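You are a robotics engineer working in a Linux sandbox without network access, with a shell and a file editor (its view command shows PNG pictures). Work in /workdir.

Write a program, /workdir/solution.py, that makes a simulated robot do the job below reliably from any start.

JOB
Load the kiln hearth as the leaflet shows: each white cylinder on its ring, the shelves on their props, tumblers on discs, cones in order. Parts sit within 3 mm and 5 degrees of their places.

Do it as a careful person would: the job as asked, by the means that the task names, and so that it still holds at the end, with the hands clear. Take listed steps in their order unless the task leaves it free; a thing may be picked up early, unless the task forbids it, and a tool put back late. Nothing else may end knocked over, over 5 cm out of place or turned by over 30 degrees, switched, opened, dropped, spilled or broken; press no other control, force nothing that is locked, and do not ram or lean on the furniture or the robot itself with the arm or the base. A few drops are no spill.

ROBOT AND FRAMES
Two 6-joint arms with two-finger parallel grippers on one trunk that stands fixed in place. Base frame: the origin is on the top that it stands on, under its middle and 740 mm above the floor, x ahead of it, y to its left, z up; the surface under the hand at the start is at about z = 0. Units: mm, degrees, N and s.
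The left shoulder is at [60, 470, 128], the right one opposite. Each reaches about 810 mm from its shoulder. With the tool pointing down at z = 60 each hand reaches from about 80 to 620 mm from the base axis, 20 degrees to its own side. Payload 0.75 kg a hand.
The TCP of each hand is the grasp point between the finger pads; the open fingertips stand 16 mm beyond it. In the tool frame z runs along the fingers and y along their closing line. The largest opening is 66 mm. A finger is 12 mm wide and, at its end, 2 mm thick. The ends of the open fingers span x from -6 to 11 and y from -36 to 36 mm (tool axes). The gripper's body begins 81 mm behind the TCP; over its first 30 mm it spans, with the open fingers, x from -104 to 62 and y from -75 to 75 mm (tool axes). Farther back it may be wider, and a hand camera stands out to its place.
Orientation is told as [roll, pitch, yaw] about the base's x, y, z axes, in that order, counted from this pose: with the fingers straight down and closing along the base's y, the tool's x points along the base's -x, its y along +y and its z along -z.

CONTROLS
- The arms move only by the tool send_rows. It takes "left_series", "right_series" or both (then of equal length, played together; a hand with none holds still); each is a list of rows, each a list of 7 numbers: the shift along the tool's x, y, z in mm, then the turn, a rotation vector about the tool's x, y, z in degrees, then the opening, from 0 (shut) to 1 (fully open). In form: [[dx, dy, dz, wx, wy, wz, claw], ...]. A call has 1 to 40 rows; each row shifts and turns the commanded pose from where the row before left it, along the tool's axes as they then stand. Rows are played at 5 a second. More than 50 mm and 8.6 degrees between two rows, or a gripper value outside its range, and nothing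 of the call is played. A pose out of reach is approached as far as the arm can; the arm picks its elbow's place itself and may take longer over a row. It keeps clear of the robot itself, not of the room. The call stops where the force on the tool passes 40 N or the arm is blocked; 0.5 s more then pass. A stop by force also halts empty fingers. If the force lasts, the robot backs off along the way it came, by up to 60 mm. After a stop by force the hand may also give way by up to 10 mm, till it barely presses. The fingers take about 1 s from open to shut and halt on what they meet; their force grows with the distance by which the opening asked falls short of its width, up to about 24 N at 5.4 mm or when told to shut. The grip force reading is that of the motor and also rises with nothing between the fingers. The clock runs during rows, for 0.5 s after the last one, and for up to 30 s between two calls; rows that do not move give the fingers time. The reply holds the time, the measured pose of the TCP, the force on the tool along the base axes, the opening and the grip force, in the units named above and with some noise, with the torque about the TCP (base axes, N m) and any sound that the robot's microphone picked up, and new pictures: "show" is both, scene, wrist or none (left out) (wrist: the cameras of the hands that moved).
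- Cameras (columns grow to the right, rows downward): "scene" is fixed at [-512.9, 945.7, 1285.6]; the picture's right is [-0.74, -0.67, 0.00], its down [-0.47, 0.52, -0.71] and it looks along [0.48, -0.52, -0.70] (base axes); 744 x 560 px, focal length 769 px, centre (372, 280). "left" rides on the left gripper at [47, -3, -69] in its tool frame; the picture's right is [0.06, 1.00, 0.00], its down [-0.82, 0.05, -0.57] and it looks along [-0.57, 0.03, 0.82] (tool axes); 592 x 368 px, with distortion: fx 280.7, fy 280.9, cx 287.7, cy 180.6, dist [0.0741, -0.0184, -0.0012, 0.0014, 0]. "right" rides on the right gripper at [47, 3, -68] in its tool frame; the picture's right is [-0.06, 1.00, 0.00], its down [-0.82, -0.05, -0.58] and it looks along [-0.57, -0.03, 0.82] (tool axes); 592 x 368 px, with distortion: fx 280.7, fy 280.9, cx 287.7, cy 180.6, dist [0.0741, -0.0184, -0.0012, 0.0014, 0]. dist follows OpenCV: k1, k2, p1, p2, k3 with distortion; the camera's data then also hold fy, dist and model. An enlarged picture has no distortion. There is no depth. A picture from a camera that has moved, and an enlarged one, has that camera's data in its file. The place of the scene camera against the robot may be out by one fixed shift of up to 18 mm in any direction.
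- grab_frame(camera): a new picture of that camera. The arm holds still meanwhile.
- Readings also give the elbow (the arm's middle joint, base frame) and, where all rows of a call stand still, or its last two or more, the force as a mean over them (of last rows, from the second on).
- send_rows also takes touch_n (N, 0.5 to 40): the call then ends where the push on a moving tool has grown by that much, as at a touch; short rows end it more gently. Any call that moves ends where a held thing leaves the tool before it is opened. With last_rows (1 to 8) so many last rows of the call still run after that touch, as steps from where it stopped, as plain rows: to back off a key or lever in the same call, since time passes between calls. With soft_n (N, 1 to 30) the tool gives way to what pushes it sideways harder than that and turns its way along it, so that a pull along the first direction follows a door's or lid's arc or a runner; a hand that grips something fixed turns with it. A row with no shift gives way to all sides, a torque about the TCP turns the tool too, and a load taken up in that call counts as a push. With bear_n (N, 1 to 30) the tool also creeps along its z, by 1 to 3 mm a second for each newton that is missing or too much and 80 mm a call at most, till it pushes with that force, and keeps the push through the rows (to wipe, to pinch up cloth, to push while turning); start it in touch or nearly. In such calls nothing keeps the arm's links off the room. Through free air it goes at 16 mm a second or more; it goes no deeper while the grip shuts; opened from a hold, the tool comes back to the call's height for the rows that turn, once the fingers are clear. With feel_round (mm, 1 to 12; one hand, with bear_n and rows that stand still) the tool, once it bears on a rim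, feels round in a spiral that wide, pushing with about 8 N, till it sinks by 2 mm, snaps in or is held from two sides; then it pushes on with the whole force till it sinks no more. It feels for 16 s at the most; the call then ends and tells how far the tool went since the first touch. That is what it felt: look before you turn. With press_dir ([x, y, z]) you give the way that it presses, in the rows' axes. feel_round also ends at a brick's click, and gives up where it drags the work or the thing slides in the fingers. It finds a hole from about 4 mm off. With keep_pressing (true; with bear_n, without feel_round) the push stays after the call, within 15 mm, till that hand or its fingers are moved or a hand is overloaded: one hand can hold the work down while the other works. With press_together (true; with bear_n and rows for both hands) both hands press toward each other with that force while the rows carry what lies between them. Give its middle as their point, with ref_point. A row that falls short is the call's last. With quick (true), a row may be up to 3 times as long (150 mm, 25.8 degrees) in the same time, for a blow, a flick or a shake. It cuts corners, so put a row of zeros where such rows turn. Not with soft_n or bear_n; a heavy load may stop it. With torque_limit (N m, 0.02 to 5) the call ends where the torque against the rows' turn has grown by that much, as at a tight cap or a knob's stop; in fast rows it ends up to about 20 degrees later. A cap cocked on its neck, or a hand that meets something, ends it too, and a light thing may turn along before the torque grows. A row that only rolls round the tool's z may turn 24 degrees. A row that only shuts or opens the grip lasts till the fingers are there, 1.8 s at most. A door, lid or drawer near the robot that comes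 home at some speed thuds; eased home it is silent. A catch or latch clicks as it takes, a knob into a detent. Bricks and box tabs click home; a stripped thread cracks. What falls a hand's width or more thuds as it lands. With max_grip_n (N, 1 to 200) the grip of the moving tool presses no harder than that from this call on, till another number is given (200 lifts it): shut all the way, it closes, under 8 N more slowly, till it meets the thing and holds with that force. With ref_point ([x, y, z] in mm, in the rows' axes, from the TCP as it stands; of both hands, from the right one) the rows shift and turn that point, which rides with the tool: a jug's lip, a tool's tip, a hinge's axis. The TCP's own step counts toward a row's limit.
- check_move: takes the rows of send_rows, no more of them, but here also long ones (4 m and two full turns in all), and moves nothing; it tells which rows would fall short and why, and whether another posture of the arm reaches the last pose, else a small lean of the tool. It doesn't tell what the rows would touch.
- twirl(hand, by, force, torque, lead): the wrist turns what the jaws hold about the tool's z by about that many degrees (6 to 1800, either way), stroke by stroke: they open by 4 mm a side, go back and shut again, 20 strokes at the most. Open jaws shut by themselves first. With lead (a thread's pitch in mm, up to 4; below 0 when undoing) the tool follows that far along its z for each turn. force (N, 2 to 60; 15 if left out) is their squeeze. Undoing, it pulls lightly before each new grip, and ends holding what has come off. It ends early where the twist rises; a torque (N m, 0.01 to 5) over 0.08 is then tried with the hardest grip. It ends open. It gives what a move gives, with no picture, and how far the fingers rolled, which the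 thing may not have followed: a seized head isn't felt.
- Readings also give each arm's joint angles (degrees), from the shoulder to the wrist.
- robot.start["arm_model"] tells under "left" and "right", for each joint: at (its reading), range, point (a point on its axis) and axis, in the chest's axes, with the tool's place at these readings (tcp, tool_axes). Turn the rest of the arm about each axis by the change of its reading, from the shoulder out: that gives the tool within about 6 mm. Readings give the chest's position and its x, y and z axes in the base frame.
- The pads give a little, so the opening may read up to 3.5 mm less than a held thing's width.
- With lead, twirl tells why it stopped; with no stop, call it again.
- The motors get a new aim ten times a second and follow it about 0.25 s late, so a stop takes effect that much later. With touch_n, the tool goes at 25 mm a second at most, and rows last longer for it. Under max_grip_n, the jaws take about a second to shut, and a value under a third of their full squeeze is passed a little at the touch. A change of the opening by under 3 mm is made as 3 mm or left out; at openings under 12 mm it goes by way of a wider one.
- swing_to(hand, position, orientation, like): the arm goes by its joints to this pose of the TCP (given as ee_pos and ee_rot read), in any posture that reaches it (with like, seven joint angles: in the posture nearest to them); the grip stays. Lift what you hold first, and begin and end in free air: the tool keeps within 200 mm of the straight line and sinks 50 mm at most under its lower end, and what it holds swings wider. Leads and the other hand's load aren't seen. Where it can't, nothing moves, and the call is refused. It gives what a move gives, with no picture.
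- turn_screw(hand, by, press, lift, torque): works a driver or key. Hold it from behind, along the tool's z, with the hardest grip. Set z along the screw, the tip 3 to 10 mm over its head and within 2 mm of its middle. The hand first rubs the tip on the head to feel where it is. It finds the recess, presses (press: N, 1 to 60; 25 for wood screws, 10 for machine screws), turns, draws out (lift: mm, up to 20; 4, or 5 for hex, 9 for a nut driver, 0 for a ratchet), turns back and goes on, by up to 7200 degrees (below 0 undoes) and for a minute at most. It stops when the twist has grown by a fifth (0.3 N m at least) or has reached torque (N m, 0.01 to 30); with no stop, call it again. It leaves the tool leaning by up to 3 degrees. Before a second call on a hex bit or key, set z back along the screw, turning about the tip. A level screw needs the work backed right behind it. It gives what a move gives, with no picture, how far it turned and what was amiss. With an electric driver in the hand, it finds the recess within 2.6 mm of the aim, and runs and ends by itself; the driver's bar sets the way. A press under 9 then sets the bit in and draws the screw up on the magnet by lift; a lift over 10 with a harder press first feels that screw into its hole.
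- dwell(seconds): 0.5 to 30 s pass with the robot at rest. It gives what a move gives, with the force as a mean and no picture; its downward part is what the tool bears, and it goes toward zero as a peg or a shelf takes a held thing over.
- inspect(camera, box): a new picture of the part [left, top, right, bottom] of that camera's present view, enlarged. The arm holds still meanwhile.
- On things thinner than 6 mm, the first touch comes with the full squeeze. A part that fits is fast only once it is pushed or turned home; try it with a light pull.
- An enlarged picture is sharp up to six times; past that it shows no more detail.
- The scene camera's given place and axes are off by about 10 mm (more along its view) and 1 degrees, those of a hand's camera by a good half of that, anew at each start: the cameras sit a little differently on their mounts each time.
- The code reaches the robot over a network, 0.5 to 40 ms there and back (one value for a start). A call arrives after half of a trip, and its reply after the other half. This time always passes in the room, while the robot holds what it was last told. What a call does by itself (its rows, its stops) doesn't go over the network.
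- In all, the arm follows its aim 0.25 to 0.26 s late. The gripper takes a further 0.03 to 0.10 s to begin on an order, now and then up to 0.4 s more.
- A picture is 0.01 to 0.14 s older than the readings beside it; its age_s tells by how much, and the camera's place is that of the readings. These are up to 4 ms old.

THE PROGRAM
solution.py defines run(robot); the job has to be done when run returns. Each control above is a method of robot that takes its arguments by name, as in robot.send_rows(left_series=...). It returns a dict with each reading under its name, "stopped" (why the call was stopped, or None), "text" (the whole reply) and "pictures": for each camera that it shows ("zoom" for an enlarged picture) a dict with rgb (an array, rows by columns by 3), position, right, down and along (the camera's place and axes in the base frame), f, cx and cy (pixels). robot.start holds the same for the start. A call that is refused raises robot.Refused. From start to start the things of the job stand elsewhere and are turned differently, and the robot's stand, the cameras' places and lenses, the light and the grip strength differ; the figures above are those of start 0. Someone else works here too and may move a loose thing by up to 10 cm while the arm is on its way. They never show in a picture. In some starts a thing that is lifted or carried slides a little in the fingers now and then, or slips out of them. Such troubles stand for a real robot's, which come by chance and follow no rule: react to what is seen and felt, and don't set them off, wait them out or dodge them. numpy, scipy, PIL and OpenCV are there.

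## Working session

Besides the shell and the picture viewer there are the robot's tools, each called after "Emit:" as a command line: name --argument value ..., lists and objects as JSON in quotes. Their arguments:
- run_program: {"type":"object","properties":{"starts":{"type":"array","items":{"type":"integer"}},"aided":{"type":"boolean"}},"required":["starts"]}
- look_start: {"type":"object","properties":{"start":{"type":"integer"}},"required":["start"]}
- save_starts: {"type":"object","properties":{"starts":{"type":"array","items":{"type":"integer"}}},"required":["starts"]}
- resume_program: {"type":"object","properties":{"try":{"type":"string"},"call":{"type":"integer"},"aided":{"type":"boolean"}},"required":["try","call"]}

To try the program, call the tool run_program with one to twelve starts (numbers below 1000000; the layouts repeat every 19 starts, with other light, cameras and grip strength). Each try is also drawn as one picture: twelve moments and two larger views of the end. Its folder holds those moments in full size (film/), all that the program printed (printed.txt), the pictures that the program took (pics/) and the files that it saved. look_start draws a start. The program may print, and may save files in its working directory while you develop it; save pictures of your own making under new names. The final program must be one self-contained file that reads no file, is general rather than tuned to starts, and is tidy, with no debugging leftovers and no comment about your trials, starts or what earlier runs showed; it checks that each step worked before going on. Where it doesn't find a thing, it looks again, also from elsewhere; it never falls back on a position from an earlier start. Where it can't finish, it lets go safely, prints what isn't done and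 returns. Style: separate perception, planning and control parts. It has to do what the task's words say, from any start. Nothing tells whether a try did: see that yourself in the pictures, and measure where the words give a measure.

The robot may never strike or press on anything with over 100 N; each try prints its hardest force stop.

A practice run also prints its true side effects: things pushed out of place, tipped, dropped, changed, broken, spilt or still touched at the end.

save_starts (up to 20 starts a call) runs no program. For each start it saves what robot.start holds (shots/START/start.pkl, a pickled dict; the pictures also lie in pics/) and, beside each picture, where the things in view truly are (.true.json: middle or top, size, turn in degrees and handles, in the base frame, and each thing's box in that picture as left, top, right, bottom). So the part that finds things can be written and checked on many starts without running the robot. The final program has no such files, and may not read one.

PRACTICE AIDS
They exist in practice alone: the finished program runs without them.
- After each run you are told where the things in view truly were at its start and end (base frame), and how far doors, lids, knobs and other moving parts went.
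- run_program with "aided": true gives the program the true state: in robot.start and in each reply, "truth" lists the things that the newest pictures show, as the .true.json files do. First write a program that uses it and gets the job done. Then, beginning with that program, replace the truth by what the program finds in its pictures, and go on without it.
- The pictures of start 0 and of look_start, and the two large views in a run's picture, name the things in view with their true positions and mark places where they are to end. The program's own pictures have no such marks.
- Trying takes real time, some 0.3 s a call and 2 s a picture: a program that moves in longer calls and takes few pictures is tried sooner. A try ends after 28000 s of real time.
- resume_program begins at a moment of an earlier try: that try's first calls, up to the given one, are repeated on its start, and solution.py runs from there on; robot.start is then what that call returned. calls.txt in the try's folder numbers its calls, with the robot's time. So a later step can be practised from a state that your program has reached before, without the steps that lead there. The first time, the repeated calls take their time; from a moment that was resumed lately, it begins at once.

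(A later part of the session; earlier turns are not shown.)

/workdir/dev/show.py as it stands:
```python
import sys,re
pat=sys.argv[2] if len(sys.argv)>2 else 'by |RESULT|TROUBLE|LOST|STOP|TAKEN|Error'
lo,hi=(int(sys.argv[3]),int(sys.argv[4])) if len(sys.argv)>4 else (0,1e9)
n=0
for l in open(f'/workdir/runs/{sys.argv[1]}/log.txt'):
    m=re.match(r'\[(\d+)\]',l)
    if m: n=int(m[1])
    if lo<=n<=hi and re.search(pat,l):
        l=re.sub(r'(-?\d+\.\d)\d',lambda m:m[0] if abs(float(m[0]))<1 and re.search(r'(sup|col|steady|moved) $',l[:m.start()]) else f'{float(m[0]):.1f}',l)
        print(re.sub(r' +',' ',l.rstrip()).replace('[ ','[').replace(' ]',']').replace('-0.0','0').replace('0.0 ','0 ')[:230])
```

```bash
cd /workdir; cat src/g2_survey.py src/h_job.py
```

```text
# ======================================================================================================
# Control: moving the cameras to calibrate them and to find the things
# ======================================================================================================

SURVEY_ROUNDS = [[(200, 480), (200, 250), (500, 250), (520, 480)],
                 [(330, 600), (90, 330), (130, 100), (370, 60), (350, 350), (620, 330), (620, 600)],
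                 [(180, 560), (60, 220), (240, 150), (260, 400), (440, 200), (450, 450), (650, 450)]]


class Surveyor:
    def __init__(self, cell):
        self.cell, self.world = cell, cell.world
        self.random, self.searches = np.random.default_rng(0), 0

    def sight_from_scene(self):
        """Find the hearth with the scene camera; while the arms hide it, they are parked in other ways."""
        cell = self.cell
        for posture in [None, *PARKS]:
            for arm in cell.arms:
                with contextlib.suppress(Trouble):
                    cell.park(arm) if posture is None else cell.go(arm, posture)
            pose, support = find_hearth(cell.scene.tiles(1)[0])
            hearth = Body(HEARTH, pose)
            sighting = support > 0.3 and sight_hearth(cell.scene.view(hearth.corners, 1.3), hearth)
            if sighting:
                return flat_pose(*pose[:2, 3], 0, yaw_of(pose)), sighting
        raise Trouble("the hearth was not found")

    def sight_from_arm(self, arm, sightings):
        """Look at the hearth from many postures, and refine the arms' models with each look."""
        cell, hearth, seen = self.cell, self.world.hearth, sightings[arm]
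        for count in (10, 6, 6):
            target = hearth.position + Z * HEARTH_TOP
            for posture in calibration_postures(arm.model, target, arm.joints, cell.obstacles(arm), count, self.random):
                with contextlib.suppress(Trouble):
                    cell.go(arm, posture)
                sighting = sight_hearth(cell.cameras[arm].view(hearth.corners, 1.1 if len(seen) > 2 else 1.7), hearth)
                if sighting:
                    sighting.joints = arm.joints
                    seen.append(sighting)
                    models, hearth.pose = calibrate([a.model for a in sightings], list(sightings.values()), hearth.pose)
                    for each, model in zip(sightings, models):
                        each.model = model
            log(arm.hand, "sightings", len(seen), np.array([np.linalg.norm(twist_between(arm.model.camera(s.joints), hearth.pose @ s.camera, hearth.position)[:3]) for s in seen]))  # dev
            if len(seen) >= 8:
                return cell.park(arm)
        raise Trouble(f"the {arm.hand} hand's camera does not see the hearth")

    def calibrate(self):
        """Calibrate the arms and the cameras on the hearth; anew if the hearth was moved meanwhile."""
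        cell = self.cell
        for arm in cell.arms:
            arm.anchor()
        pose, sighting = self.sight_from_scene()
        for _ in range(3):
            self.world.hearth, before = Body(HEARTH, pose), sighting
            sightings = {arm: [] for arm in cell.arms}
            with contextlib.suppress(Trouble):
                for arm in cell.arms:
                    self.sight_from_arm(arm, sightings)
            pose, sighting = self.sight_from_scene()
            moved = twist_between(inverse(before.camera), inverse(sighting.camera))
            log("hearth in scene moved", moved)  # dev
            if min(map(len, sightings.values())) >= 8 and np.linalg.norm(moved[:2]) < 2 and np.linalg.norm(moved[3:]) < 1:
                cell.scene.pose = place_scene_camera(cell.scene, sighting, self.world.hearth)
                return
        raise Trouble("the cameras could not be calibrated")

    def look_from_above(self, arm, target, distance, shuffle, slants=(10, 25, 35)):
        """Views of a spot from a near posture; or, with some shuffle (degrees), from one that is less near."""
        cell = self.cell
        postures = viewpoints(arm.model, target, (distance,), slants)
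        ways = travel(arm.joints, postures) + self.random.uniform(0, shuffle, len(postures))
        postures = postures[np.argsort(ways)[:80]]
        postures = postures[arm_clearance(arm.model, postures, WIDEST, cell.obstacles(arm)) >= 40]
        cell.make_way(arm)
        for posture in postures[:20:7]:
            with contextlib.suppress(Trouble):
                arm.asked_opening = WIDEST
                cell.go(arm, posture)
                return cell.cameras[arm].tiles(2)
        return []

    def scene_views(self, centres, half):
        box = block((-half, -half, 0), (half, half, 70)).corners
        return [self.cell.scene.view(box + [x, y, 0], 1.0) for x, y in centres]

    def survey_views(self, spots, shuffle):
        """For each camera, views of the whole worktop."""
        cell, views = self.cell, {}
        for arm in cell.arms:
            views[cell.cameras[arm]] = [view for x, y in spots
                                        for view in self.look_from_above(arm, np.array([x, y * arm.side, 20.0]), 380, shuffle)]
            cell.park(arm)
        views[cell.scene] = self.scene_views(itertools.product((140, 370, 600), np.arange(-2, 3) * 250), 120)
        return views

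    def find_missing(self, views, grid):
        world = self.world
        found = find_parts(views, world.missing, grid, world.supports, world.bodies()) if world.missing else []
        for c in found: log(f"  found {c.part.kind.name} {c.part.position} tilt {angle_between(c.part.pose[:3, 2], Z):.0f} sup {c.fit.support:.2f} col {c.colour:.2f}")  # dev
        world.parts += [part(candidate.part.kind, seated(candidate.part)) for candidate in found]

    def survey(self):
        """Find the table, the fixtures, the parts and whatever else lies about."""
        world, by_camera = self.world, self.survey_views(SURVEY_ROUNDS[0], 0)
        for camera, views in by_camera.items():
            camera.neutral = balance_colours(views)
        views = sum(by_camera.values(), [])
        wanted = [(BOARDS[1], 280 * Y), (BOARDS[-1], -280 * Y), (LEAFLET, 160 * X), (TABLETOP, -20 * X)]
        found = find_fixtures(views, [(shape, world.hearth.position + offset) for shape, offset in wanted], world.hearth)
        log("fixtures", *[f"{b.position[:2]} {yaw_of(b.pose):.1f} {f.support:.2f};" for b, f in found], "hearth", world.hearth.position)  # dev
        *world.boards, leaflet, world.table = [body for body, _ in found]
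        world.fixtures = [leaflet]
        self.find_missing(views, level_grid(*WORKTOP, GRID))
        world.clutter = find_clutter(views, world.bodies(), world.table)
        world.fixtures.append(Body(WALLS, world.table.pose))

    def search(self, near):
        """Look for the missing parts round a spot, from two sides."""
        cell = self.cell
        arm = min(cell.arms, key=lambda each: np.linalg.norm(each.tool[:3, 3] - near))
        views = [view for shuffle in (0, 150) for view in self.look_from_above(arm, near * [1, 1, 0] + 30 * Z, 340, shuffle)]
        cell.park(arm)
        views += self.scene_views(rectangle(160, 160, *near[:2]), 90)
        self.find_missing(views, level_grid(near[:2], 170, 170, GRID))

    def search_everywhere(self, rounds):
        """While parts are missing, look over the whole worktop again, each time from elsewhere."""
        for _ in range(rounds):
            if self.world.missing:
                self.searches += 1
                views = self.survey_views(SURVEY_ROUNDS[self.searches % len(SURVEY_ROUNDS)], 60 * (self.searches // 2))
                self.find_missing(sum(views.values(), []), level_grid(*WORKTOP, GRID))

    def views_of_load(self, shuffle):
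        """Slanting views from both hands, lined up with the hearth and its load."""
        world, views = self.world, []
        middle = np.mean([body.position for body in world.load], axis=0)
        for arm in self.cell.arms:
            own = self.look_from_above(arm, middle, 300, shuffle, (40, 50))
            fit = register(own, world.load, middle, (3, 3, 3, 1, 1, 1), 5.0, world.bodies(*world.load))
            log(f"  review {arm.hand} {len(own)} sup {fit.support:.2f}", twist_between(np.eye(4), fit.shift, middle))  # dev
            for view in own:
                view.move(inverse(fit.shift) @ view.pose)
            views += own
            self.cell.park(arm)
        return views

    def review(self):
        """Look the load over. A part that two looks show to be out of place no longer counts as loaded."""
        world, faults = self.world, list(self.world.loaded)
        for shuffle in (0, 120):
            if faults:
                views = self.views_of_load(shuffle)
                snap("review", views, world.load)  # dev
                faults = [slot for slot in faults if out_of_place(views, world, slot)]
        for slot in faults:
            log("FAULT", slot.name)  # dev
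            world.forget(world.loaded[slot])
        if faults:
            self.search(world.hearth.position)


# ======================================================================================================
# The job
# ======================================================================================================

class Job:
    """Loads the leaflet's places in their order, and checks each."""

    MOST_TRANSFERS = 16   # for any one place

    def __init__(self, robot):
        self.cell = Cell(robot)
        self.world = self.cell.world
        self.surveyor = Surveyor(self.cell)
        self.planner = Planner(self.world, self.cell.arms)
        self.transfers, self.placings = Counter(), Counter()

    @property
    def open_slots(self):
        return [slot for slot in PLAN if slot not in self.world.loaded]

    def prepare(self):
        self.surveyor.calibrate()
        self.surveyor.survey()
        self.surveyor.search_everywhere(2)

    def choose(self, slot):
        """The next transfer for a slot."""
        if not any(thing.kind is slot.kind for thing in self.world.loose):
            self.surveyor.search_everywhere(3)
        for _ in range(4):
            transfer = self.planner.next_transfer(slot)
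            if transfer:
                return transfer
            self.world.trim_clutter(6.0)
        raise Trouble(f"no {slot.kind.name} was found that the hands can take")

    def accept(self, slot, thing):
        """Count a part as loaded if it is well within the tolerance; the more often it was placed, the less well."""
        self.placings[slot] += 1
        errors = misplacement(thing, self.world.target(slot))
        log(f"RESULT {slot.name} {errors[0]:.1f} mm {errors[1]:.1f} deg")  # dev
        if np.all(errors < TOLERANCE * min(0.45 + 0.12 * self.placings[slot], 0.93)):
            self.world.loaded[slot] = thing

    def advance(self, slot):
        """Make one transfer towards loading a slot."""
        checkpoint(self)  # dev
        self.transfers[slot] += 1
        if self.transfers[slot] > self.MOST_TRANSFERS:
            raise Trouble(f"the {slot.name} could not be brought to its place")
        transfer = self.choose(slot)
        log(f"{slot.name}: {transfer.thing.kind.name} at {transfer.thing.position} by {transfer.arm.hand} tilt {angle_between(transfer.tool[:3, 2], -Z):.0f} skew {transfer.skew} cost {transfer.cost:.1f} final {transfer.final} to {transfer.goal[:3, 3]}")  # dev
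        self.world.unload(transfer.thing)
        try:
            Handler(self.cell, transfer, slot).run()
        except Lost as lost:
            log("LOST", lost)  # dev
            self.surveyor.search(lost.near)
            self.surveyor.search_everywhere(2)
        except Trouble:
            self.planner.failures.append(transfer)
        else:
            if transfer.final:
                self.accept(slot, transfer.thing)

    def work(self):
        """Load everything; the load is looked over before the shelves cover it, and at the end."""
        for stage in (list(itertools.takewhile(lambda slot: slot.kind is not SHELF, PLAN)), PLAN):
            while self.open_slots and self.open_slots[0] in stage:
                self.advance(self.open_slots[0])
                if not self.open_slots or self.open_slots[0] not in stage:
                    self.surveyor.review()

    def withdraw(self):
        for arm in self.cell.arms:
            with contextlib.suppress(Trouble):
                self.cell.park(arm)


def run(robot):
    job = Job(robot)
    try:
        job.prepare()
        job.work()
    except (Trouble, robot.Refused) as trouble:
        print(f"Stopped: {trouble}.")
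    job.withdraw()
    names = [slot.name for slot in job.open_slots]
    print(f"Not loaded: {', '.join(names)}." if names else "The hearth is loaded as the leaflet shows.")
```

```bash
cd /workdir; cat src/g3_handling.py
```

```text
# ======================================================================================================
# Control: picking and placing, guided by the cameras
# ======================================================================================================

NUDGES = np.vstack([np.zeros((2, 3)), at_height(polygon(1.0, 3), 0)])   # of the aim, on each try at a recess


class Handler:
    """Carries out one transfer."""

    def __init__(self, cell, transfer, slot):
        self.cell, self.world, self.transfer, self.slot = cell, cell.world, transfer, slot
        self.arm, self.thing = transfer.arm, transfer.thing
        self.camera, self.calibrated = cell.cameras[self.arm], self.arm.model
        self.width, self.opening = float(transfer.grasp.widths), float(transfer.grasp.openings)
        self.origin = self.thing.pose
        self.grip = None   # the tool's pose in the frame of the part, while that is held

    @property
    def others(self):
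        return self.world.bodies(self.thing)

    def lose(self, thing, why):
        self.world.forget(thing)
        raise Lost(f"the {thing.kind.name} {why}", thing.position)

    def check_surroundings(self, spot):
        """Make sure that the loose parts round a spot are still where they were."""
        near = [other for other in self.world.loose
                if other is not self.thing and np.linalg.norm(other.position - spot) < 200]
        if near:
            points = np.vstack([other.corners for other in near])
            views = [self.camera.view(points, 1.1), self.cell.scene.view(points, 1.1)]
            for other in near:
                if not still_there(views, other, self.world.bodies(other)):
                    self.lose(other, "is no longer where it was")

    def sight_resting(self, views, reach):
        """Measure the part; as the level that it rests on is known, an error of height is the arm's."""
        arm, thing = self.arm, self.thing
        fit = fit_resting(views, thing, self.others, reach)
        found = part(thing.kind, fit.shift @ thing.pose)
        log(f"   sight {twist_between(thing.pose, found.pose)} sup {fit.support:.2f} ev {fit.evidence:.0f}"); snap("sight", views, [found], self.others)  # dev
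        if fit.support < 0.4 and fit.expected > 25:
            self.lose(thing, "is not where it should be")
        thing.pose = seated(found)
        arm.model = arm.model.moved(make_pose(position=thing.position - found.position))

    def close_up(self, padding=1.4):
        return [self.camera.view(self.thing.corners, padding)]

    def approach(self):
        """Bring the open fingers round the part; returns the grasp in the part's frame."""
        arm, thing, cell = self.arm, self.thing, self.cell
        grip = inverse(thing.pose) @ self.transfer.tool
        cell.make_way(arm)
        arm.asked_opening = self.opening
        cell.go(arm, arm.model.joints(lookout(arm.model, self.transfer.tool, self.opening, cell.obstacles(arm))))
        self.sight_resting(self.close_up(1.8), 8.0)
        self.check_surroundings(thing.position)
        if Relief(self.others).room((thing.pose @ grip)[None], hand_points([self.opening])[0])[0] < 0.6 * TIGHTEST:
            raise Trouble(f"there is no room for that grasp on the {thing.kind.name}")
        up = way_out(thing.pose @ grip)
        arm.glide(shifted(thing.pose @ grip, HOVER * up), 20.0)
        self.sight_resting(self.close_up(), 4.0)
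        arm.settle(shifted(thing.pose @ grip, HOVER * up), 1.2)
        arm.glide(shifted(thing.pose @ grip, 4 * up), 10.0)
        self.sight_resting(self.close_up(), 3.0)
        arm.settle(shifted(thing.pose @ grip, 4 * up), 0.9)
        arm.glide(thing.pose @ grip, 3.0, free=False)
        log("   at grasp", twist_between(thing.pose @ grip, arm.tool))  # dev
        return grip

    def pick(self):
        arm, thing, grip = self.arm, self.thing, self.approach()
        arm.set_fingers(0)
        log(f"   gap {arm.opening:.1f} of {self.width:.1f}", twist_between(thing.pose @ grip, arm.tool))  # dev
        if not arm.holding or not -4.5 < arm.opening - self.width < (4.0 if thing.kind.turns == 3 else 1.5):
            raise Trouble(f"the fingers did not close squarely on the {thing.kind.name}")
        across, closing = arm.tool[:3, :2].T
        centring = closing * (closing @ twist_between(thing.pose @ grip, arm.tool)[:3])
        centred = Body(thing.shape, motion(np.append(centring, across * self.transfer.skew), transform(arm.tool, PADS)) @ thing.pose)
        views = self.close_up()
        fit = register(views, [centred], centred.position, (0.7, 0.7, 0.3, 0.5, 0.5, 1.5), 1.5, self.others)
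        log(f"   closed {twist_between(np.eye(4), inverse(arm.tool) @ fit.shift @ arm.tool, 9 * Z)} sup {fit.support:.2f} ev {fit.evidence:.0f}"); snap("closed", views, [Body(thing.shape, fit.shift @ centred.pose)], self.others)  # dev
        self.origin = thing.pose = fit.shift @ centred.pose
        self.grip = inverse(thing.pose) @ arm.tool
        self.move_part(shifted(thing.pose, HOVER * Z), 9.0)
        arm.model = self.calibrated
        self.sight_held(self.close_up())

    def track(self):
        self.thing.pose = self.arm.tool @ inverse(self.grip)

    def move_part(self, pose, stride, within=None, free=True):
        """Take the held part in a straight line to a pose, and settle it there if a tolerance is given."""
        try:
            self.arm.glide(pose @ self.grip, stride, free)
            if within:
                self.arm.settle(pose @ self.grip, within)
        finally:
            self.track()

    def sight_held(self, views):
        arm, thing = self.arm, self.thing
        if not arm.holding:
            raise Trouble(f"the {thing.kind.name} slipped out")
        self.track()
        fit = fit_held(views, thing, arm.tool, self.others)
        snap("held", views, [Body(thing.shape, fit.shift @ thing.pose)], self.others)  # dev
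        if fit.support > 0.4:
            thing.pose = fit.shift @ thing.pose
            self.grip = inverse(thing.pose) @ arm.tool

    def look_over_load(self, goal):
        """Line the arm's model up with the hearth and its load; returns both cameras' views of the part there."""
        arm, load = self.arm, self.world.load
        others = self.world.bodies(*load)
        views = [*self.close_up(), self.camera.view(np.vstack([body.corners for body in load]), 1.0)]
        fit = register(views, load, goal[:3, 3], (1.0, 1.0, 1.0, 0.3, 0.3, 0.3), 2.5, others)
        log(f"   drift {twist_between(np.eye(4), fit.shift, goal[:3, 3])} sup {fit.support:.2f} ev {fit.evidence:.0f}"); snap("drift", views[1:], [Body(b.shape, fit.shift @ b.pose) for b in load], others)  # dev
        if fit.support > 0.45:
            arm.model = arm.model.moved(inverse(fit.shift))
        views = [views[0], self.cell.scene.view(self.thing.corners, 1.3)]
        views[0].move(self.camera.pose)
        for view in views:
            blank_edges(view, load, others)
        return views

    def bring_above(self, goals):
        """Carry the part over the best of the goals; returns that goal and the height from which to let go."""
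        arm, thing, relief = self.arm, self.thing, Relief(self.others)
        for _ in range(4):
            goal, drop = plan_placing(arm, thing, self.width, goals, relief)
            above = shifted(goal, HOVER * Z)
            if np.linalg.norm(twist_between(thing.pose, above)) < 10:
                return goal, drop
            self.cell.go(arm, arm.model.joints(above @ self.grip), thing)
            self.sight_held(self.close_up())
        raise Trouble(f"the {thing.kind.name} keeps moving in the fingers")

    def lower(self, pose):
        """Bring the part down to a pose, with a little more push if friction keeps it short of it."""
        push = 0.8
        for _ in range(3):
            self.move_part(shifted(pose, -push * Z), 3.0, free=False)
            short = self.thing.position[2] - pose[2, 3]
            log("   lowered", twist_between(pose, self.thing.pose), self.arm.force)  # dev
            if short < 0.7:
                break
            push += min(short + 0.5, 2.5)

    def place(self, goals, on_load):
        """Set the part down at one of the goals, let go once it is seen to stand there, and see where it has come to rest."""
        arm, thing, depth = self.arm, self.thing, self.slot.depth * on_load

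        def look():
            return self.look_over_load(goal) if on_load else self.close_up()

        for attempt, nudge in enumerate(NUDGES):
            goal, drop = self.bring_above(goals)
            if not on_load:
                self.check_surroundings(goal[:3, 3])
            aim = shifted(goal, drop * Z + nudge * (depth > 0))
            for height, stride, within in ((depth + 12, 10.0, None), (depth + 3, 5.0, 0.6)):
                self.sight_held(look())
                self.move_part(shifted(aim, height * Z), stride, within)
            log("   above goal", twist_between(aim, thing.pose), drop)  # dev
            self.lower(aim)
            self.sight_held(look())
            miss = twist_between(shifted(goal, drop * Z), thing.pose)
            log("   at goal", miss)  # dev
            slack = (1 + 0.25 * attempt) * (1 if on_load else 4)
            if np.linalg.norm(miss[:2]) < 1.2 * slack and miss[2] < 2.2 and np.linalg.norm(miss[3:]) < 3.5 * slack:
                self.let_go(goal)
                return self.sight_resting(look(), 5.0)
            self.lift()
        raise Trouble(f"the {thing.kind.name} does not go into its place")

    def lift(self):
        self.arm.back_off(HOVER * Z)
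        self.track()

    def let_go(self, goal):
        self.arm.set_fingers(self.opening)
        self.thing.pose, self.grip = goal, None
        self.arm.back_off(HOVER * way_out(self.arm.tool))

    def put_aside(self):
        """Get rid of the held part: on a free spot, or where it was taken, or else on whatever lies under it."""
        thing, relief = self.thing, Relief(self.others)
        self.lift()
        for downs in ([-Z], thing.kind.rests[1:2], None):
            goals = self.origin[None] if downs is None else relay_poses(thing.kind, relief, self.world.table, thing.position, downs)
            try:
                return self.place(goals, False)
            except Trouble as trouble:
                log("   put aside:", trouble)  # dev
                if self.grip is None:
                    raise
                if not self.arm.holding:
                    return self.recover()
        with contextlib.suppress(Trouble):
            self.arm.back_off(Z * (relief.height(thing.corners) - thing.corners[:, 2]).max())
        self.track()
        self.let_go(thing.pose)
        self.lose(thing, "had to be let go")

    def recover(self):
        """After trouble, leave the hand empty and clear of the part."""
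        arm = self.arm
        if self.grip is not None and arm.holding:
            return self.put_aside()
        if arm.holding:
            arm.set_fingers(self.opening)
        if self.grip is not None:
            self.track()
        arm.back_off(HOVER * way_out(arm.tool))
        if self.grip is not None:
            self.lose(self.thing, "slipped out")

    def run(self):
        try:
            self.pick()
            self.place(self.transfer.goal[None], self.transfer.final)
        except Trouble as trouble:
            log("TROUBLE", trouble)  # dev
            self.recover()
            raise
        finally:
            self.arm.model = self.calibrated
```

```bash
cd /workdir; ls runs | tail -8; for r in runs/023_*; do echo $r; grep -E "above goal|lowered|: .* by (left|right)|RESULT" $r/log.txt | cut -c1-110 | awk '/above goal/{f=1;print;next} /lowered/{if(f){print};f=0;next} {print}' | head -44 | grep -v RESULT | cut -c1-90; done | head -120; cat dev/sum.py; cat dev/rec.py | head -40
```

```text
020_start16
021_start16
022_start5
023_start21
023_start24
023_start31
023_start35
024_start2
runs/023_start21
[107] narrow cylinder: narrow cylinder at [ 581.64 -303.01   30.  ] by right tilt 30 skew 
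[141]    above goal [-0.49 -0.49  2.33 -0.13  0.06  0.13] 0.0
[142]    lowered [-0.04 -0.41  0.13 -0.13 -0.03  0.18] [ 0.  -2.  -1.2]
[150] wide cylinder: wide cylinder at [ 311.19 -254.9    33.  ] by right tilt 30 skew 0 co
[176]    above goal [-0.42  0.4   3.2   0.25  0.07  0.04] 0.0
[177]    lowered [ 0.06 -0.35  0.3   0.21 -0.09 -0.26] [-4.8 -7.4 -4.1]
[185] medium cylinder: medium cylinder at [ 425.   -344.53   36.  ] by right tilt 10 skew 
[211]    above goal [ 0.25 -0.08  3.31  0.16  0.09  0.09] 0.0
[212]    lowered [-0.64 -0.12  0.29 -0.14 -0.01  0.08] [ -7.2 -10.6  -4.2]
[220] rear right prop: prop at [266.92 275.83  46.5 ] by left tilt 40 skew 0 cost 4.7 fina
[254]    above goal [0.19 0.06 6.3  0.05 0.03 0.08] 0.0
[255]    lowered [-0.08  0.3   1.04 -0.06 -0.04  0.14] [-6.1  5.  -4.8]
[265] front right prop: prop at [194.82 130.39  37.5 ] by left tilt 20 skew 0 cost 2.7 fin
[296]    above goal [-0.12  0.09  6.32  0.19  0.23  0.18] 0.0
[297]    lowered [-1.01  0.05 -0.08 -0.01  0.15 -0.09] [-0.6 -0.4 -3.6]
[305] rear left prop: prop at [195.29 349.77  37.5 ] by left tilt 10 skew 0 cost 1.6 final
[341]    above goal [ 0.1  -0.89  7.53 -0.11 -0.04 -0.04] 0.0
[342]    lowered [-1.45  0.79  0.94 -0.01  0.16 -0.22] [-2.6  0.8 -2.8]
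[351] front left prop: prop at [164.17 315.5   37.5 ] by left tilt 0 skew 0 cost 1.2 final
[377]    above goal [ 0.74 -0.04  7.53 -0.01 -0.21 -0.17] 0.0
[378]    lowered [-0.58  0.62  0.53 -0.11 -0.01 -0.07] [-5.5  7.3 -6.9]
[398] rear shelf: shelf at [366.53 327.45  22.  ] by left tilt 20 skew 0 cost 2.0 final Tr
[425]    above goal [ 0.3  -0.13  3.01 -0.13 -0.11  0.06] 0.0
[426]    lowered [ 0.91 -1.08  1.62 -0.53 -0.21 -0.01] [ 0.9 -1.3  0.5]
[442]    above goal [-0.23  0.26  3.13 -0.07  0.03  0.04] 0.0
[443]    lowered [ 0.08 -0.03  1.82 -0.07 -0.06 -0.03] [ 1.2 -1.7 -1.8]
[460]    above goal [-0.05 -0.18  3.42 -0.01  0.07  0.01] 0.0
[461]    lowered [ 0.89 -0.69  1.91 -0.21 -0.2   0.13] [ 3.7 -2.8  0.7]
[478]    above goal [-0.2   0.47  3.31 -0.02  0.11 -0.26] 0.0
[479]    lowered [ 0.12  0.16  1.8  -0.12  0.02 -0.02] [-2.5  2.2 -2.9]
[496]    above goal [ 0.57 -0.16  3.74 -0.15 -0.16  0.17] 0.0
[497]    lowered [ 0.98 -0.36  2.24 -0.25 -0.25  0.21] [ 8.7 -7.3  2.5]
[514]    above goal [ 0.5  -0.47  3.31 -0.04 -0.11 -0.01] 0.0
[515]    lowered [ 1.77 -0.96  2.95 -0.53 -0.5   0.08] [-3.5  2.9  2.1]
[529]    above goal [ 0.32 -0.52  3.3  -0.07 -0.07 -0.05] 0.0
[530]    lowered [ 0.56 -0.66  3.01 -0.26 -0.35 -0.1 ] [-0.3  4.7  5.4]
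[540]    above goal [-0.07 -0.2   3.76 -0.09 -0.14 -0.08] 0.0
runs/023_start24
[108] narrow cylinder: narrow cylinder at [ 158.   -167.34   18.28] by right tilt 9 skew 0
[133]    above goal [ 0.1  -0.36  2.74 -0.09  0.04  0.05] 0.0
[134]    lowered [-0.21 -0.06 -0.27 -0.08  0.04  0.06] [1.6 0.5 1.4]
[138] narrow cylinder: narrow cylinder at [ 155.9  -252.07   18.  ] by right tilt 40 skew 
[171]    above goal [-0.29  0.59  2.99  0.21 -0.07  0.09] 0.0
[172]    lowered [-0.2  -0.26 -0.27  0.1   0.1  -0.17] [-2.5 -1.4  0.6]
[180] wide cylinder: wide cylinder at [ 385.68 -155.14   33.  ] by right tilt 20 skew 0 co
[209]    above goal [ 0.06 -0.05  3.36  0.01 -0.02  0.11] 0.0
[210]    lowered [ 0.61 -0.14  0.56 -0.   -0.21 -0.05] [ 0.7  0.9 -0.9]
[218] medium cylinder: medium cylinder at [ 632.62 -260.87   27.  ] by right tilt 20 skew 
[252]    above goal [-0.11 -0.52  3.22 -0.09  0.03 -0.07] 0.0
[253]    lowered [-0.3   0.07  0.13  0.11  0.08 -0.05] [ 5.8  6.2 -1.2]
[261] rear right prop: prop at [269.03 419.94  46.5 ] by left tilt 30 skew 0 cost 4.4 fina
[294]    above goal [-0.23  0.16  6.71  0.03  0.1  -0.13] 0.0
[295]    lowered [ 0.2   0.05  0.33 -0.09 -0.14 -0.13] [-9.6 11.3 -7.5]
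[303] front right prop: prop at [294.34 224.87  46.5 ] by left tilt 20 skew 0 cost 2.6 fin
[332]    above goal [ 0.63  0.22  7.6  -0.04 -0.01  0.05] 0.0
[333]    lowered [-0.13  0.52 -0.29 -0.05 -0.01  0.1 ] [-6.5 12.4 -7.5]
[341] rear left prop: prop at [196.34 536.34  37.5 ] by left tilt 10 skew 0 cost 1.5 final
[369]    above goal [-0.54  0.02  7.74  0.01  0.04 -0.11] 0.0
[370]    lowered [ 0.3   0.36  2.48 -0.21 -0.44 -0.12] [ 3.3 -3.6 -0.5]
[380] front left prop: prop at [164.88 243.78  13.35] by left tilt 10 skew 0 cost 16.6 fin
[398]    above goal [-0.23 -0.06  3.56 -0.15  0.03  0.04] 0.0
[399]    lowered [0.31 1.5  0.39 0.1  0.2  0.07] [-4.9  4.6 -6.1]
[403] front left prop: prop at [150.1  231.43  13.25] by left tilt 40 skew 0 cost 8.6 fina
[427]    above goal [ 0.03  0.53  7.94  0.34 -0.05  0.13] 0.0
[428]    lowered [ 0.6   0.31  2.39 -0.02 -0.59 -0.01] [-2.9  2.8 -1.3]
[442]    above goal [ 0.39 -0.24  8.44 -0.11 -0.22 -0.01] 0.0
[443]    lowered [-0.46 -0.18  0.07 -0.15  0.1  -0.04] [-5.   1.4 -2.9]
[463] rear shelf: shelf at [368.57 323.97  22.  ] by left tilt 20 skew 0 cost 2.0 final Tr
[490]    above goal [0.38 0.12 2.65 0.09 0.02 0.09] 0.0
[491]    lowered [ 1.09 -0.22  1.16 -0.12 -0.25  0.07] [-5.8  6.  -5.7]
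[508]    above goal [ 0.46 -0.29  2.57 -0.1   0.01  0.07] 0.0
[509]    lowered [-0.16  0.51  1.28 -0.21 -0.07 -0.12] [-4.8  5.8 -4.3]
[519] front shelf: shelf at [458.76 323.68  22.  ] by left tilt 10 skew 0 cost 1.2 final T
[550]    above goal [ 0.12 -0.04  3.74  0.09 -0.04  0.1 ] 0.0
runs/023_start31
[107] narrow cylinder: narrow cylinder at [ 404.21 -358.1    39.  ] by right tilt 20 skew 
[134]    above goal [-0.28  0.13  3.23  0.07  0.12  0.04] 0.0
[135]    lowered [ 0.25  0.68  0.27  0.17 -0.07 -0.01] [-5.1 -9.8 -3.4]
[143] wide cylinder: wide cylinder at [ 560.6  -408.89   24.  ] by right tilt 20 skew 0 co
[172]    above goal [ 0.24 -0.24  1.97 -0.13 -0.05 -0.06] 0.0
[173]    lowered [-0.22 -0.43  0.17 -0.02  0.04 -0.2 ] [-2.  -3.1 -2. ]
[181] medium cylinder: medium cylinder at [ 441.02 -237.38   36.  ] by right tilt 10 skew 
[209]    above goal [-0.54 -0.04  3.31 -0.04 -0.03  0.24] 0.0
[210]    lowered [-0.46 -0.36  0.52 -0.03 -0.03  0.07] [-0.2  1.2 -0.6]
[218] rear right prop: prop at [276.57 295.48  46.5 ] by left tilt 40 skew 0 cost 4.9 fina
[250]    above goal [ 0.11  0.69  7.63  0.21  0.1  -0.01] 0.0
[251]    lowered [ 0.39  0.54  2.65 -0.12 -0.18  0.2 ] [ 0.5  0.6 -2. ]
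[270]    above goal [ 0.24 -0.59  8.46 -0.11 -0.21  0.  ] 0.0
[271]    lowered [-0.34 -0.02  0.62 -0.09  0.09 -0.02] [-4.2  5.  -4.4]
[279] front right prop: prop at [161.61 153.13  37.5 ] by left tilt 30 skew 0 cost 3.4 fin
[310]    above goal [-0.12  0.12  5.49 -0.04 -0.03  0.14] 0.0
[311]    lowered [ 0.46 -0.28 -0.01 -0.03 -0.03  0.27] [ 0.4  0.9 -1.4]
[319] rear left prop: prop at [257.98 450.3   46.5 ] by left tilt 10 skew 0 cost 1.4 final
[352]    above goal [-0.06 -0.6   7.44 -0.02  0.04 -0.24] 0.0
[353]    lowered [ 0.62 -0.48  3.23 -0.3  -0.25  0.15] [ 3.8 -4.3 -1.8]
[362] front left prop: prop at [156.13 367.92  37.5 ] by left tilt 10 skew 0 cost 1.4 fina
[385]    above goal [-0.01 -0.45  8.19 -0.1  -0.05  0.19] 0.0
[386]    lowered [-0.31 -0.9  -0.19  0.01  0.04  0.13] [ 1.  -0.8  2.6]
[406] rear shelf: shelf at [366.54 323.55  22.  ] by left tilt 20 skew 0 cost 2.1 final Tr
[440]    above goal [ 0.26  0.12  1.78  0.01  0.03 -0.06] 0.0
[441]    lowered [ 0.51 -0.6   1.67 -0.2  -0.14  0.02] [-8.4  9.  -5.9]
[455]    above goal [-0.13  0.39  3.42 -0.14  0.07 -0.05] 0.0
[456]    lowered [ 0.53  0.19  2.39 -0.24 -0.1   0.24] [ 1.6 -3.6  0.3]
[466] front shelf: shelf at [456.44 325.57  22.  ] by left tilt 10 skew 0 cost 1.3 final T
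[491]    above goal [ 0.28 -0.46  3.87 -0.16 -0.08 -0.01] 0.0
[492]    lowered [ 1.15 -1.47  1.25 -0.46 -0.26  0.16] [  8.5 -11.7   6.2]
[509]    above goal [ 0.05  0.33  3.41 -0.05  0.11  0.11] 0.0
[510]    lowered [ 0.43 -0.24  1.75 -0.16 -0.27  0.1 ] [-1.   3.8 -4.1]
[528]    above goal [-0.08  0.27  3.39  0.02 -0.14 -0.02] 0.0
[529]    lowered [ 0.15 -0.45  1.8  -0.18 -0.13  0.09] [-6.4 11.9 -7.1]
runs/023_start35
[107] narrow cylinder: narrow cylinder at [ 510.38 -346.8    39.  ] by right tilt 30 skew 
[131]    above goal [-0.18 -0.18  2.69 -0.05 -0.   -0.01] 0.0
[132]    lowered [-0.18  0.18 -0.1   0.05 -0.09  0.05] [5.9 8.4 4.1]
[140] wide cylinder: wide cylinder at [ 497.46 -251.98   33.  ] by right tilt 30 skew 0 co
[171] wide cylinder: wide cylinder at [ 499.65 -256.49   33.  ] by right tilt 30 skew 0 co
[199]    above goal [-0.19  0.33  3.32 -0.05 -0.05 -0.08] 0.0
[200]    lowered [-0.19  0.76  0.26  0.06  0.1   0.22] [ 1.3  1.8 -0.2]
[208] medium cylinder: medium cylinder at [ 441.81 -407.89   32.71] by right tilt 8 skew 0
import sys,re,glob
for d in sorted(sum((glob.glob(f'/workdir/runs/{a}*') for a in sys.argv[1:]),[])):
    out=[];n=0
    try: L=open(d+'/log.txt').read().split('\n')
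    except: continue
    for l in L:
        m=re.match(r'\[(\d+)\] ?(.*)',l)
        if not m:
            if 'Error' in l or 'lib.Trouble' in l: out.append('!! '+l[:100])
            continue
        n,t=m[1],m[2]
        ab=lambda s:''.join(w[0] for w in s.split()[:-1])+s.split()[-1][:4]
        if q:=re.match(r'(.*?): (.*?) at (\[.*?\]) by (\w+) tilt (\d+) skew (\S+) cost (\S+) final (\w+) to (.*)',t):
            own=q[1].endswith(q[2]); 
            out.append(f'|{n} {ab(q[1])}'+('' if own else f'[{ab(q[2])}]')+f' {q[4][0].upper()}{q[5]}'+(f's{q[6]}' if q[6]!='0' else '')+(f' c{float(q[7]):.0f}' if float(q[7])>12 else '')+('' if q[8]=='True' else ' relay'))
        elif q:=re.match(r'RESULT .*? (\S+) mm (\S+) deg',t): out.append(f'={q[1]}/{q[2]}')
        elif re.match(r'TROUBLE|FAULT|END|NOTE',t): out.append(f'<{n} '+re.sub(r'the |TROUBLE |; the comm.*|stopped in row \d+ \(\w+ hand\): ','',t)[:70]+'>')
        elif t.startswith('   at goal'): out.append('.')
    s=' '.join(out).replace(' . =','='); print(d.split('/')[-1],s[:int(__import__('os').environ.get('N',1500))],'\n')
"""records every call (without pictures) to calls.pkl (streamed)"""
import pickle,time,numpy as np
def slim(r):
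    return {**r,'text':'','pictures':{k:{a:b for a,b in p.items() if a!='rgb'} for k,p in r.get('pictures',{}).items()}}
class Rec:
    def __init__(s,robot,keep=True):
        s.r=robot; s.start=robot.start; s.Refused=robot.Refused; s.f=open('calls.pkl','wb'); s.n=0
        pickle.dump(('start',{},slim(robot.start)),s.f)
    def __getattr__(s,name):
        def call(**kw):
            s.n+=1
            try: r=getattr(s.r,name)(**kw)
            except s.Refused as e:
                pickle.dump((name,kw,'REFUSED '+str(e)),s.f); s.f.flush(); raise
            pickle.dump((name,kw,slim(r)),s.f); s.f.flush()
            return r
        return call
def load(path):
    f=open(path,'rb'); out=[]
    while True:
        try: out.append(pickle.load(f))
        except EOFError: return out
```

```bash
cd /workdir; python dev/show.py 023_start31 'above|lowered|at goal|RESULT|sight|STOP' 350 362 | cut -c1-120; echo; python dev/show.py 023_start31 'above|lowered|at goal|RESULT|sight|STOP' 249 279 | cut -c1-120; echo; python dev/show.py 023_start24 'above|lowered|at goal|RESULT|sight|STOP' 368 380 | cut -c1-120;  python dev/show.py 023_start24 'above|lowered|at goal|RESULT|sight|STOP' 426 452 | cut -c1-120; echo; grep -E "cone|above|lowered|at goal" runs/023_start24/log.txt | grep -A9 -E "^\[[0-9]+\] (yellow|pink) cone:" | cut -c1-120 | head -40
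```

```text
[352] above goal [-0.1 -0.6 7.4 0 0 -0.2] 0.0
[353] lowered [0.6 -0.5 3.2 -0.3 -0.2 0.1] [3.8 -4.3 -1.8]
[354] lowered [0.3 0.2 -0.2 -0.2 -0.3 0.1] [-4.8 5.7 -5.8]
[357] at goal [0.2 0.3 0.1 -0.2 -0.3 0.1]
[362] sight [0.7 0.4 0.3 0 0 0.3] sup 0.66 ev 90
[362] RESULT rear left prop 0.8 mm 0.3 deg

[250] above goal [0.1 0.7 7.6 0.2 0.1 0] 0.0
[251] lowered [0.4 0.5 2.6 -0.1 -0.2 0.2] [0.5 0.6 -2.]
[252] lowered [1.0 -0.8 2.3 -0.4 -0.2 0.2] [6.7 -7.7 2.8]
[253] lowered [1.1 -1.4 2.3 -0.8 -0.3 0.2] [-2.4 3.1 -0.6]
[256] at goal [1.1 -1.2 2.2 -0.9 -0.2 0.2]
[270] above goal [0.2 -0.6 8.5 -0.1 -0.2 0.] 0.0
[271] lowered [-0.3 0 0.6 -0.1 0.1 0] [-4.2 5. -4.4]
[274] at goal [-0.2 0.1 0.8 -0.1 0.2 0]
[279] sight [-0.6 0.2 -0.2 0 0 -0.1] sup 0.80 ev 152
[279] RESULT rear right prop 0.6 mm 0.1 deg

[369] above goal [-0.5 0 7.7 0 0 -0.1] 0.0
[370] lowered [0.3 0.4 2.5 -0.2 -0.4 -0.1] [3.3 -3.6 -0.5]
[371] lowered [1.2 -0.9 2.6 -0.5 -0.6 -0.2] [6.3 -7.7 2.9]
[372] lowered [0.6 -0.4 0.2 -0.4 -0.6 0.] [-1.3 1.7 -2.1]
[375] at goal [0.7 -0.2 0.2 -0.5 -0.7 -0.1]
[380] sight [0.8 -0.6 -0.1 0. 0 -0.4] sup 0.81 ev 65
[380] RESULT rear left prop 1.0 mm 0.4 deg
[427] above goal [0 0.5 7.9 0.3 -0.1 0.1] 0.0
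[428] lowered [0.6 0.3 2.4 0 -0.6 0] [-2.9 2.8 -1.3]
[429] lowered [0.6 -1.0 2.2 -0.4 -0.6 -0.1] [-0.6 2.5 3.]
[430] lowered [0.3 -1.9 1.7 -0.9 -0.9 -0.1] [-6.5 7.7 3.9]
[433] at goal [0.6 -1.4 2.4 0.8 -1.1 0]
[442] above goal [0.4 -0.2 8.4 -0.1 -0.2 0] 0.0
[443] lowered [-0.5 -0.2 0.1 -0.1 0.1 0] [-5. 1.4 -2.9]
[446] at goal [-0.6 -0.2 -0.1 -0.2 0.1 0]
[451] sight [-0.5 -0.1 -0.1 0 0 -0.2] sup 0.86 ev 122
[451] RESULT front left prop 0.5 mm 0.2 deg

[880] yellow cone: yellow cone at [ 408.16 -204.84   39.  ] by right tilt 40 skew 0 cost 5.3 final True to [309.11 101.8
[884]      near pink cone 0.00/0 [-0.  0. -0.] 0.87/62 [-0.97 -1.03  0.15]
[907]    above goal [ 0.11  0.42 10.37  0.12  0.02  0.02] 0.0
[908]    lowered [-1.04 -0.83 -1.31 -0.04  0.35  0.16] [-1.1 -3.7 -2.3]
[911]    at goal [-0.94 -0.94 -2.04  0.06  0.23  0.32]
[926]    above goal [-0.38  0.25  9.66  0.14  0.04 -0.04] 0.0
[927]    lowered [-0.5   0.37 -0.82 -0.04  0.14  0.08] [5.6 8.7 3.2]
[930]    at goal [-1.05 -0.   -0.85  0.03  0.08  0.4 ]
[935] RESULT yellow cone 0.9 mm 0.4 deg
[935] pink cone: pink cone at [ 454.38 -283.26   39.  ] by right tilt 30 skew 0 cost 3.0 final True to [307.93  67.82 16
[958]    above goal [-0.14 -0.31 10.87  0.24  0.1   0.1 ] 0.0
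[959]    lowered [ 0.19  0.48 -1.42 -0.15  0.2  -0.21] [ 1.8  3.1 -1.2]
[962]    at goal [-0.16  0.32 -0.5   0.16  0.01 -0.23]
[967] RESULT pink cone 1.0 mm 0.5 deg
[967] purple cone: purple cone at [ 156.17 -364.34    3.82] by right tilt 40 skew 0 cost 38.2 final False to [ 270. -190
[983] LOST the purple cone slipped out
[998]   found purple cone [ 155.57 -364.81    1.77] tilt 93 sup 0.80 col 0.85
[998] purple cone: purple cone at [ 155.57 -364.81    3.65] by right tilt 40 skew 0 cost 40.7 final False to [ 270. -190
[1008] TROUBLE the fingers did not close squarely on the purple cone
```

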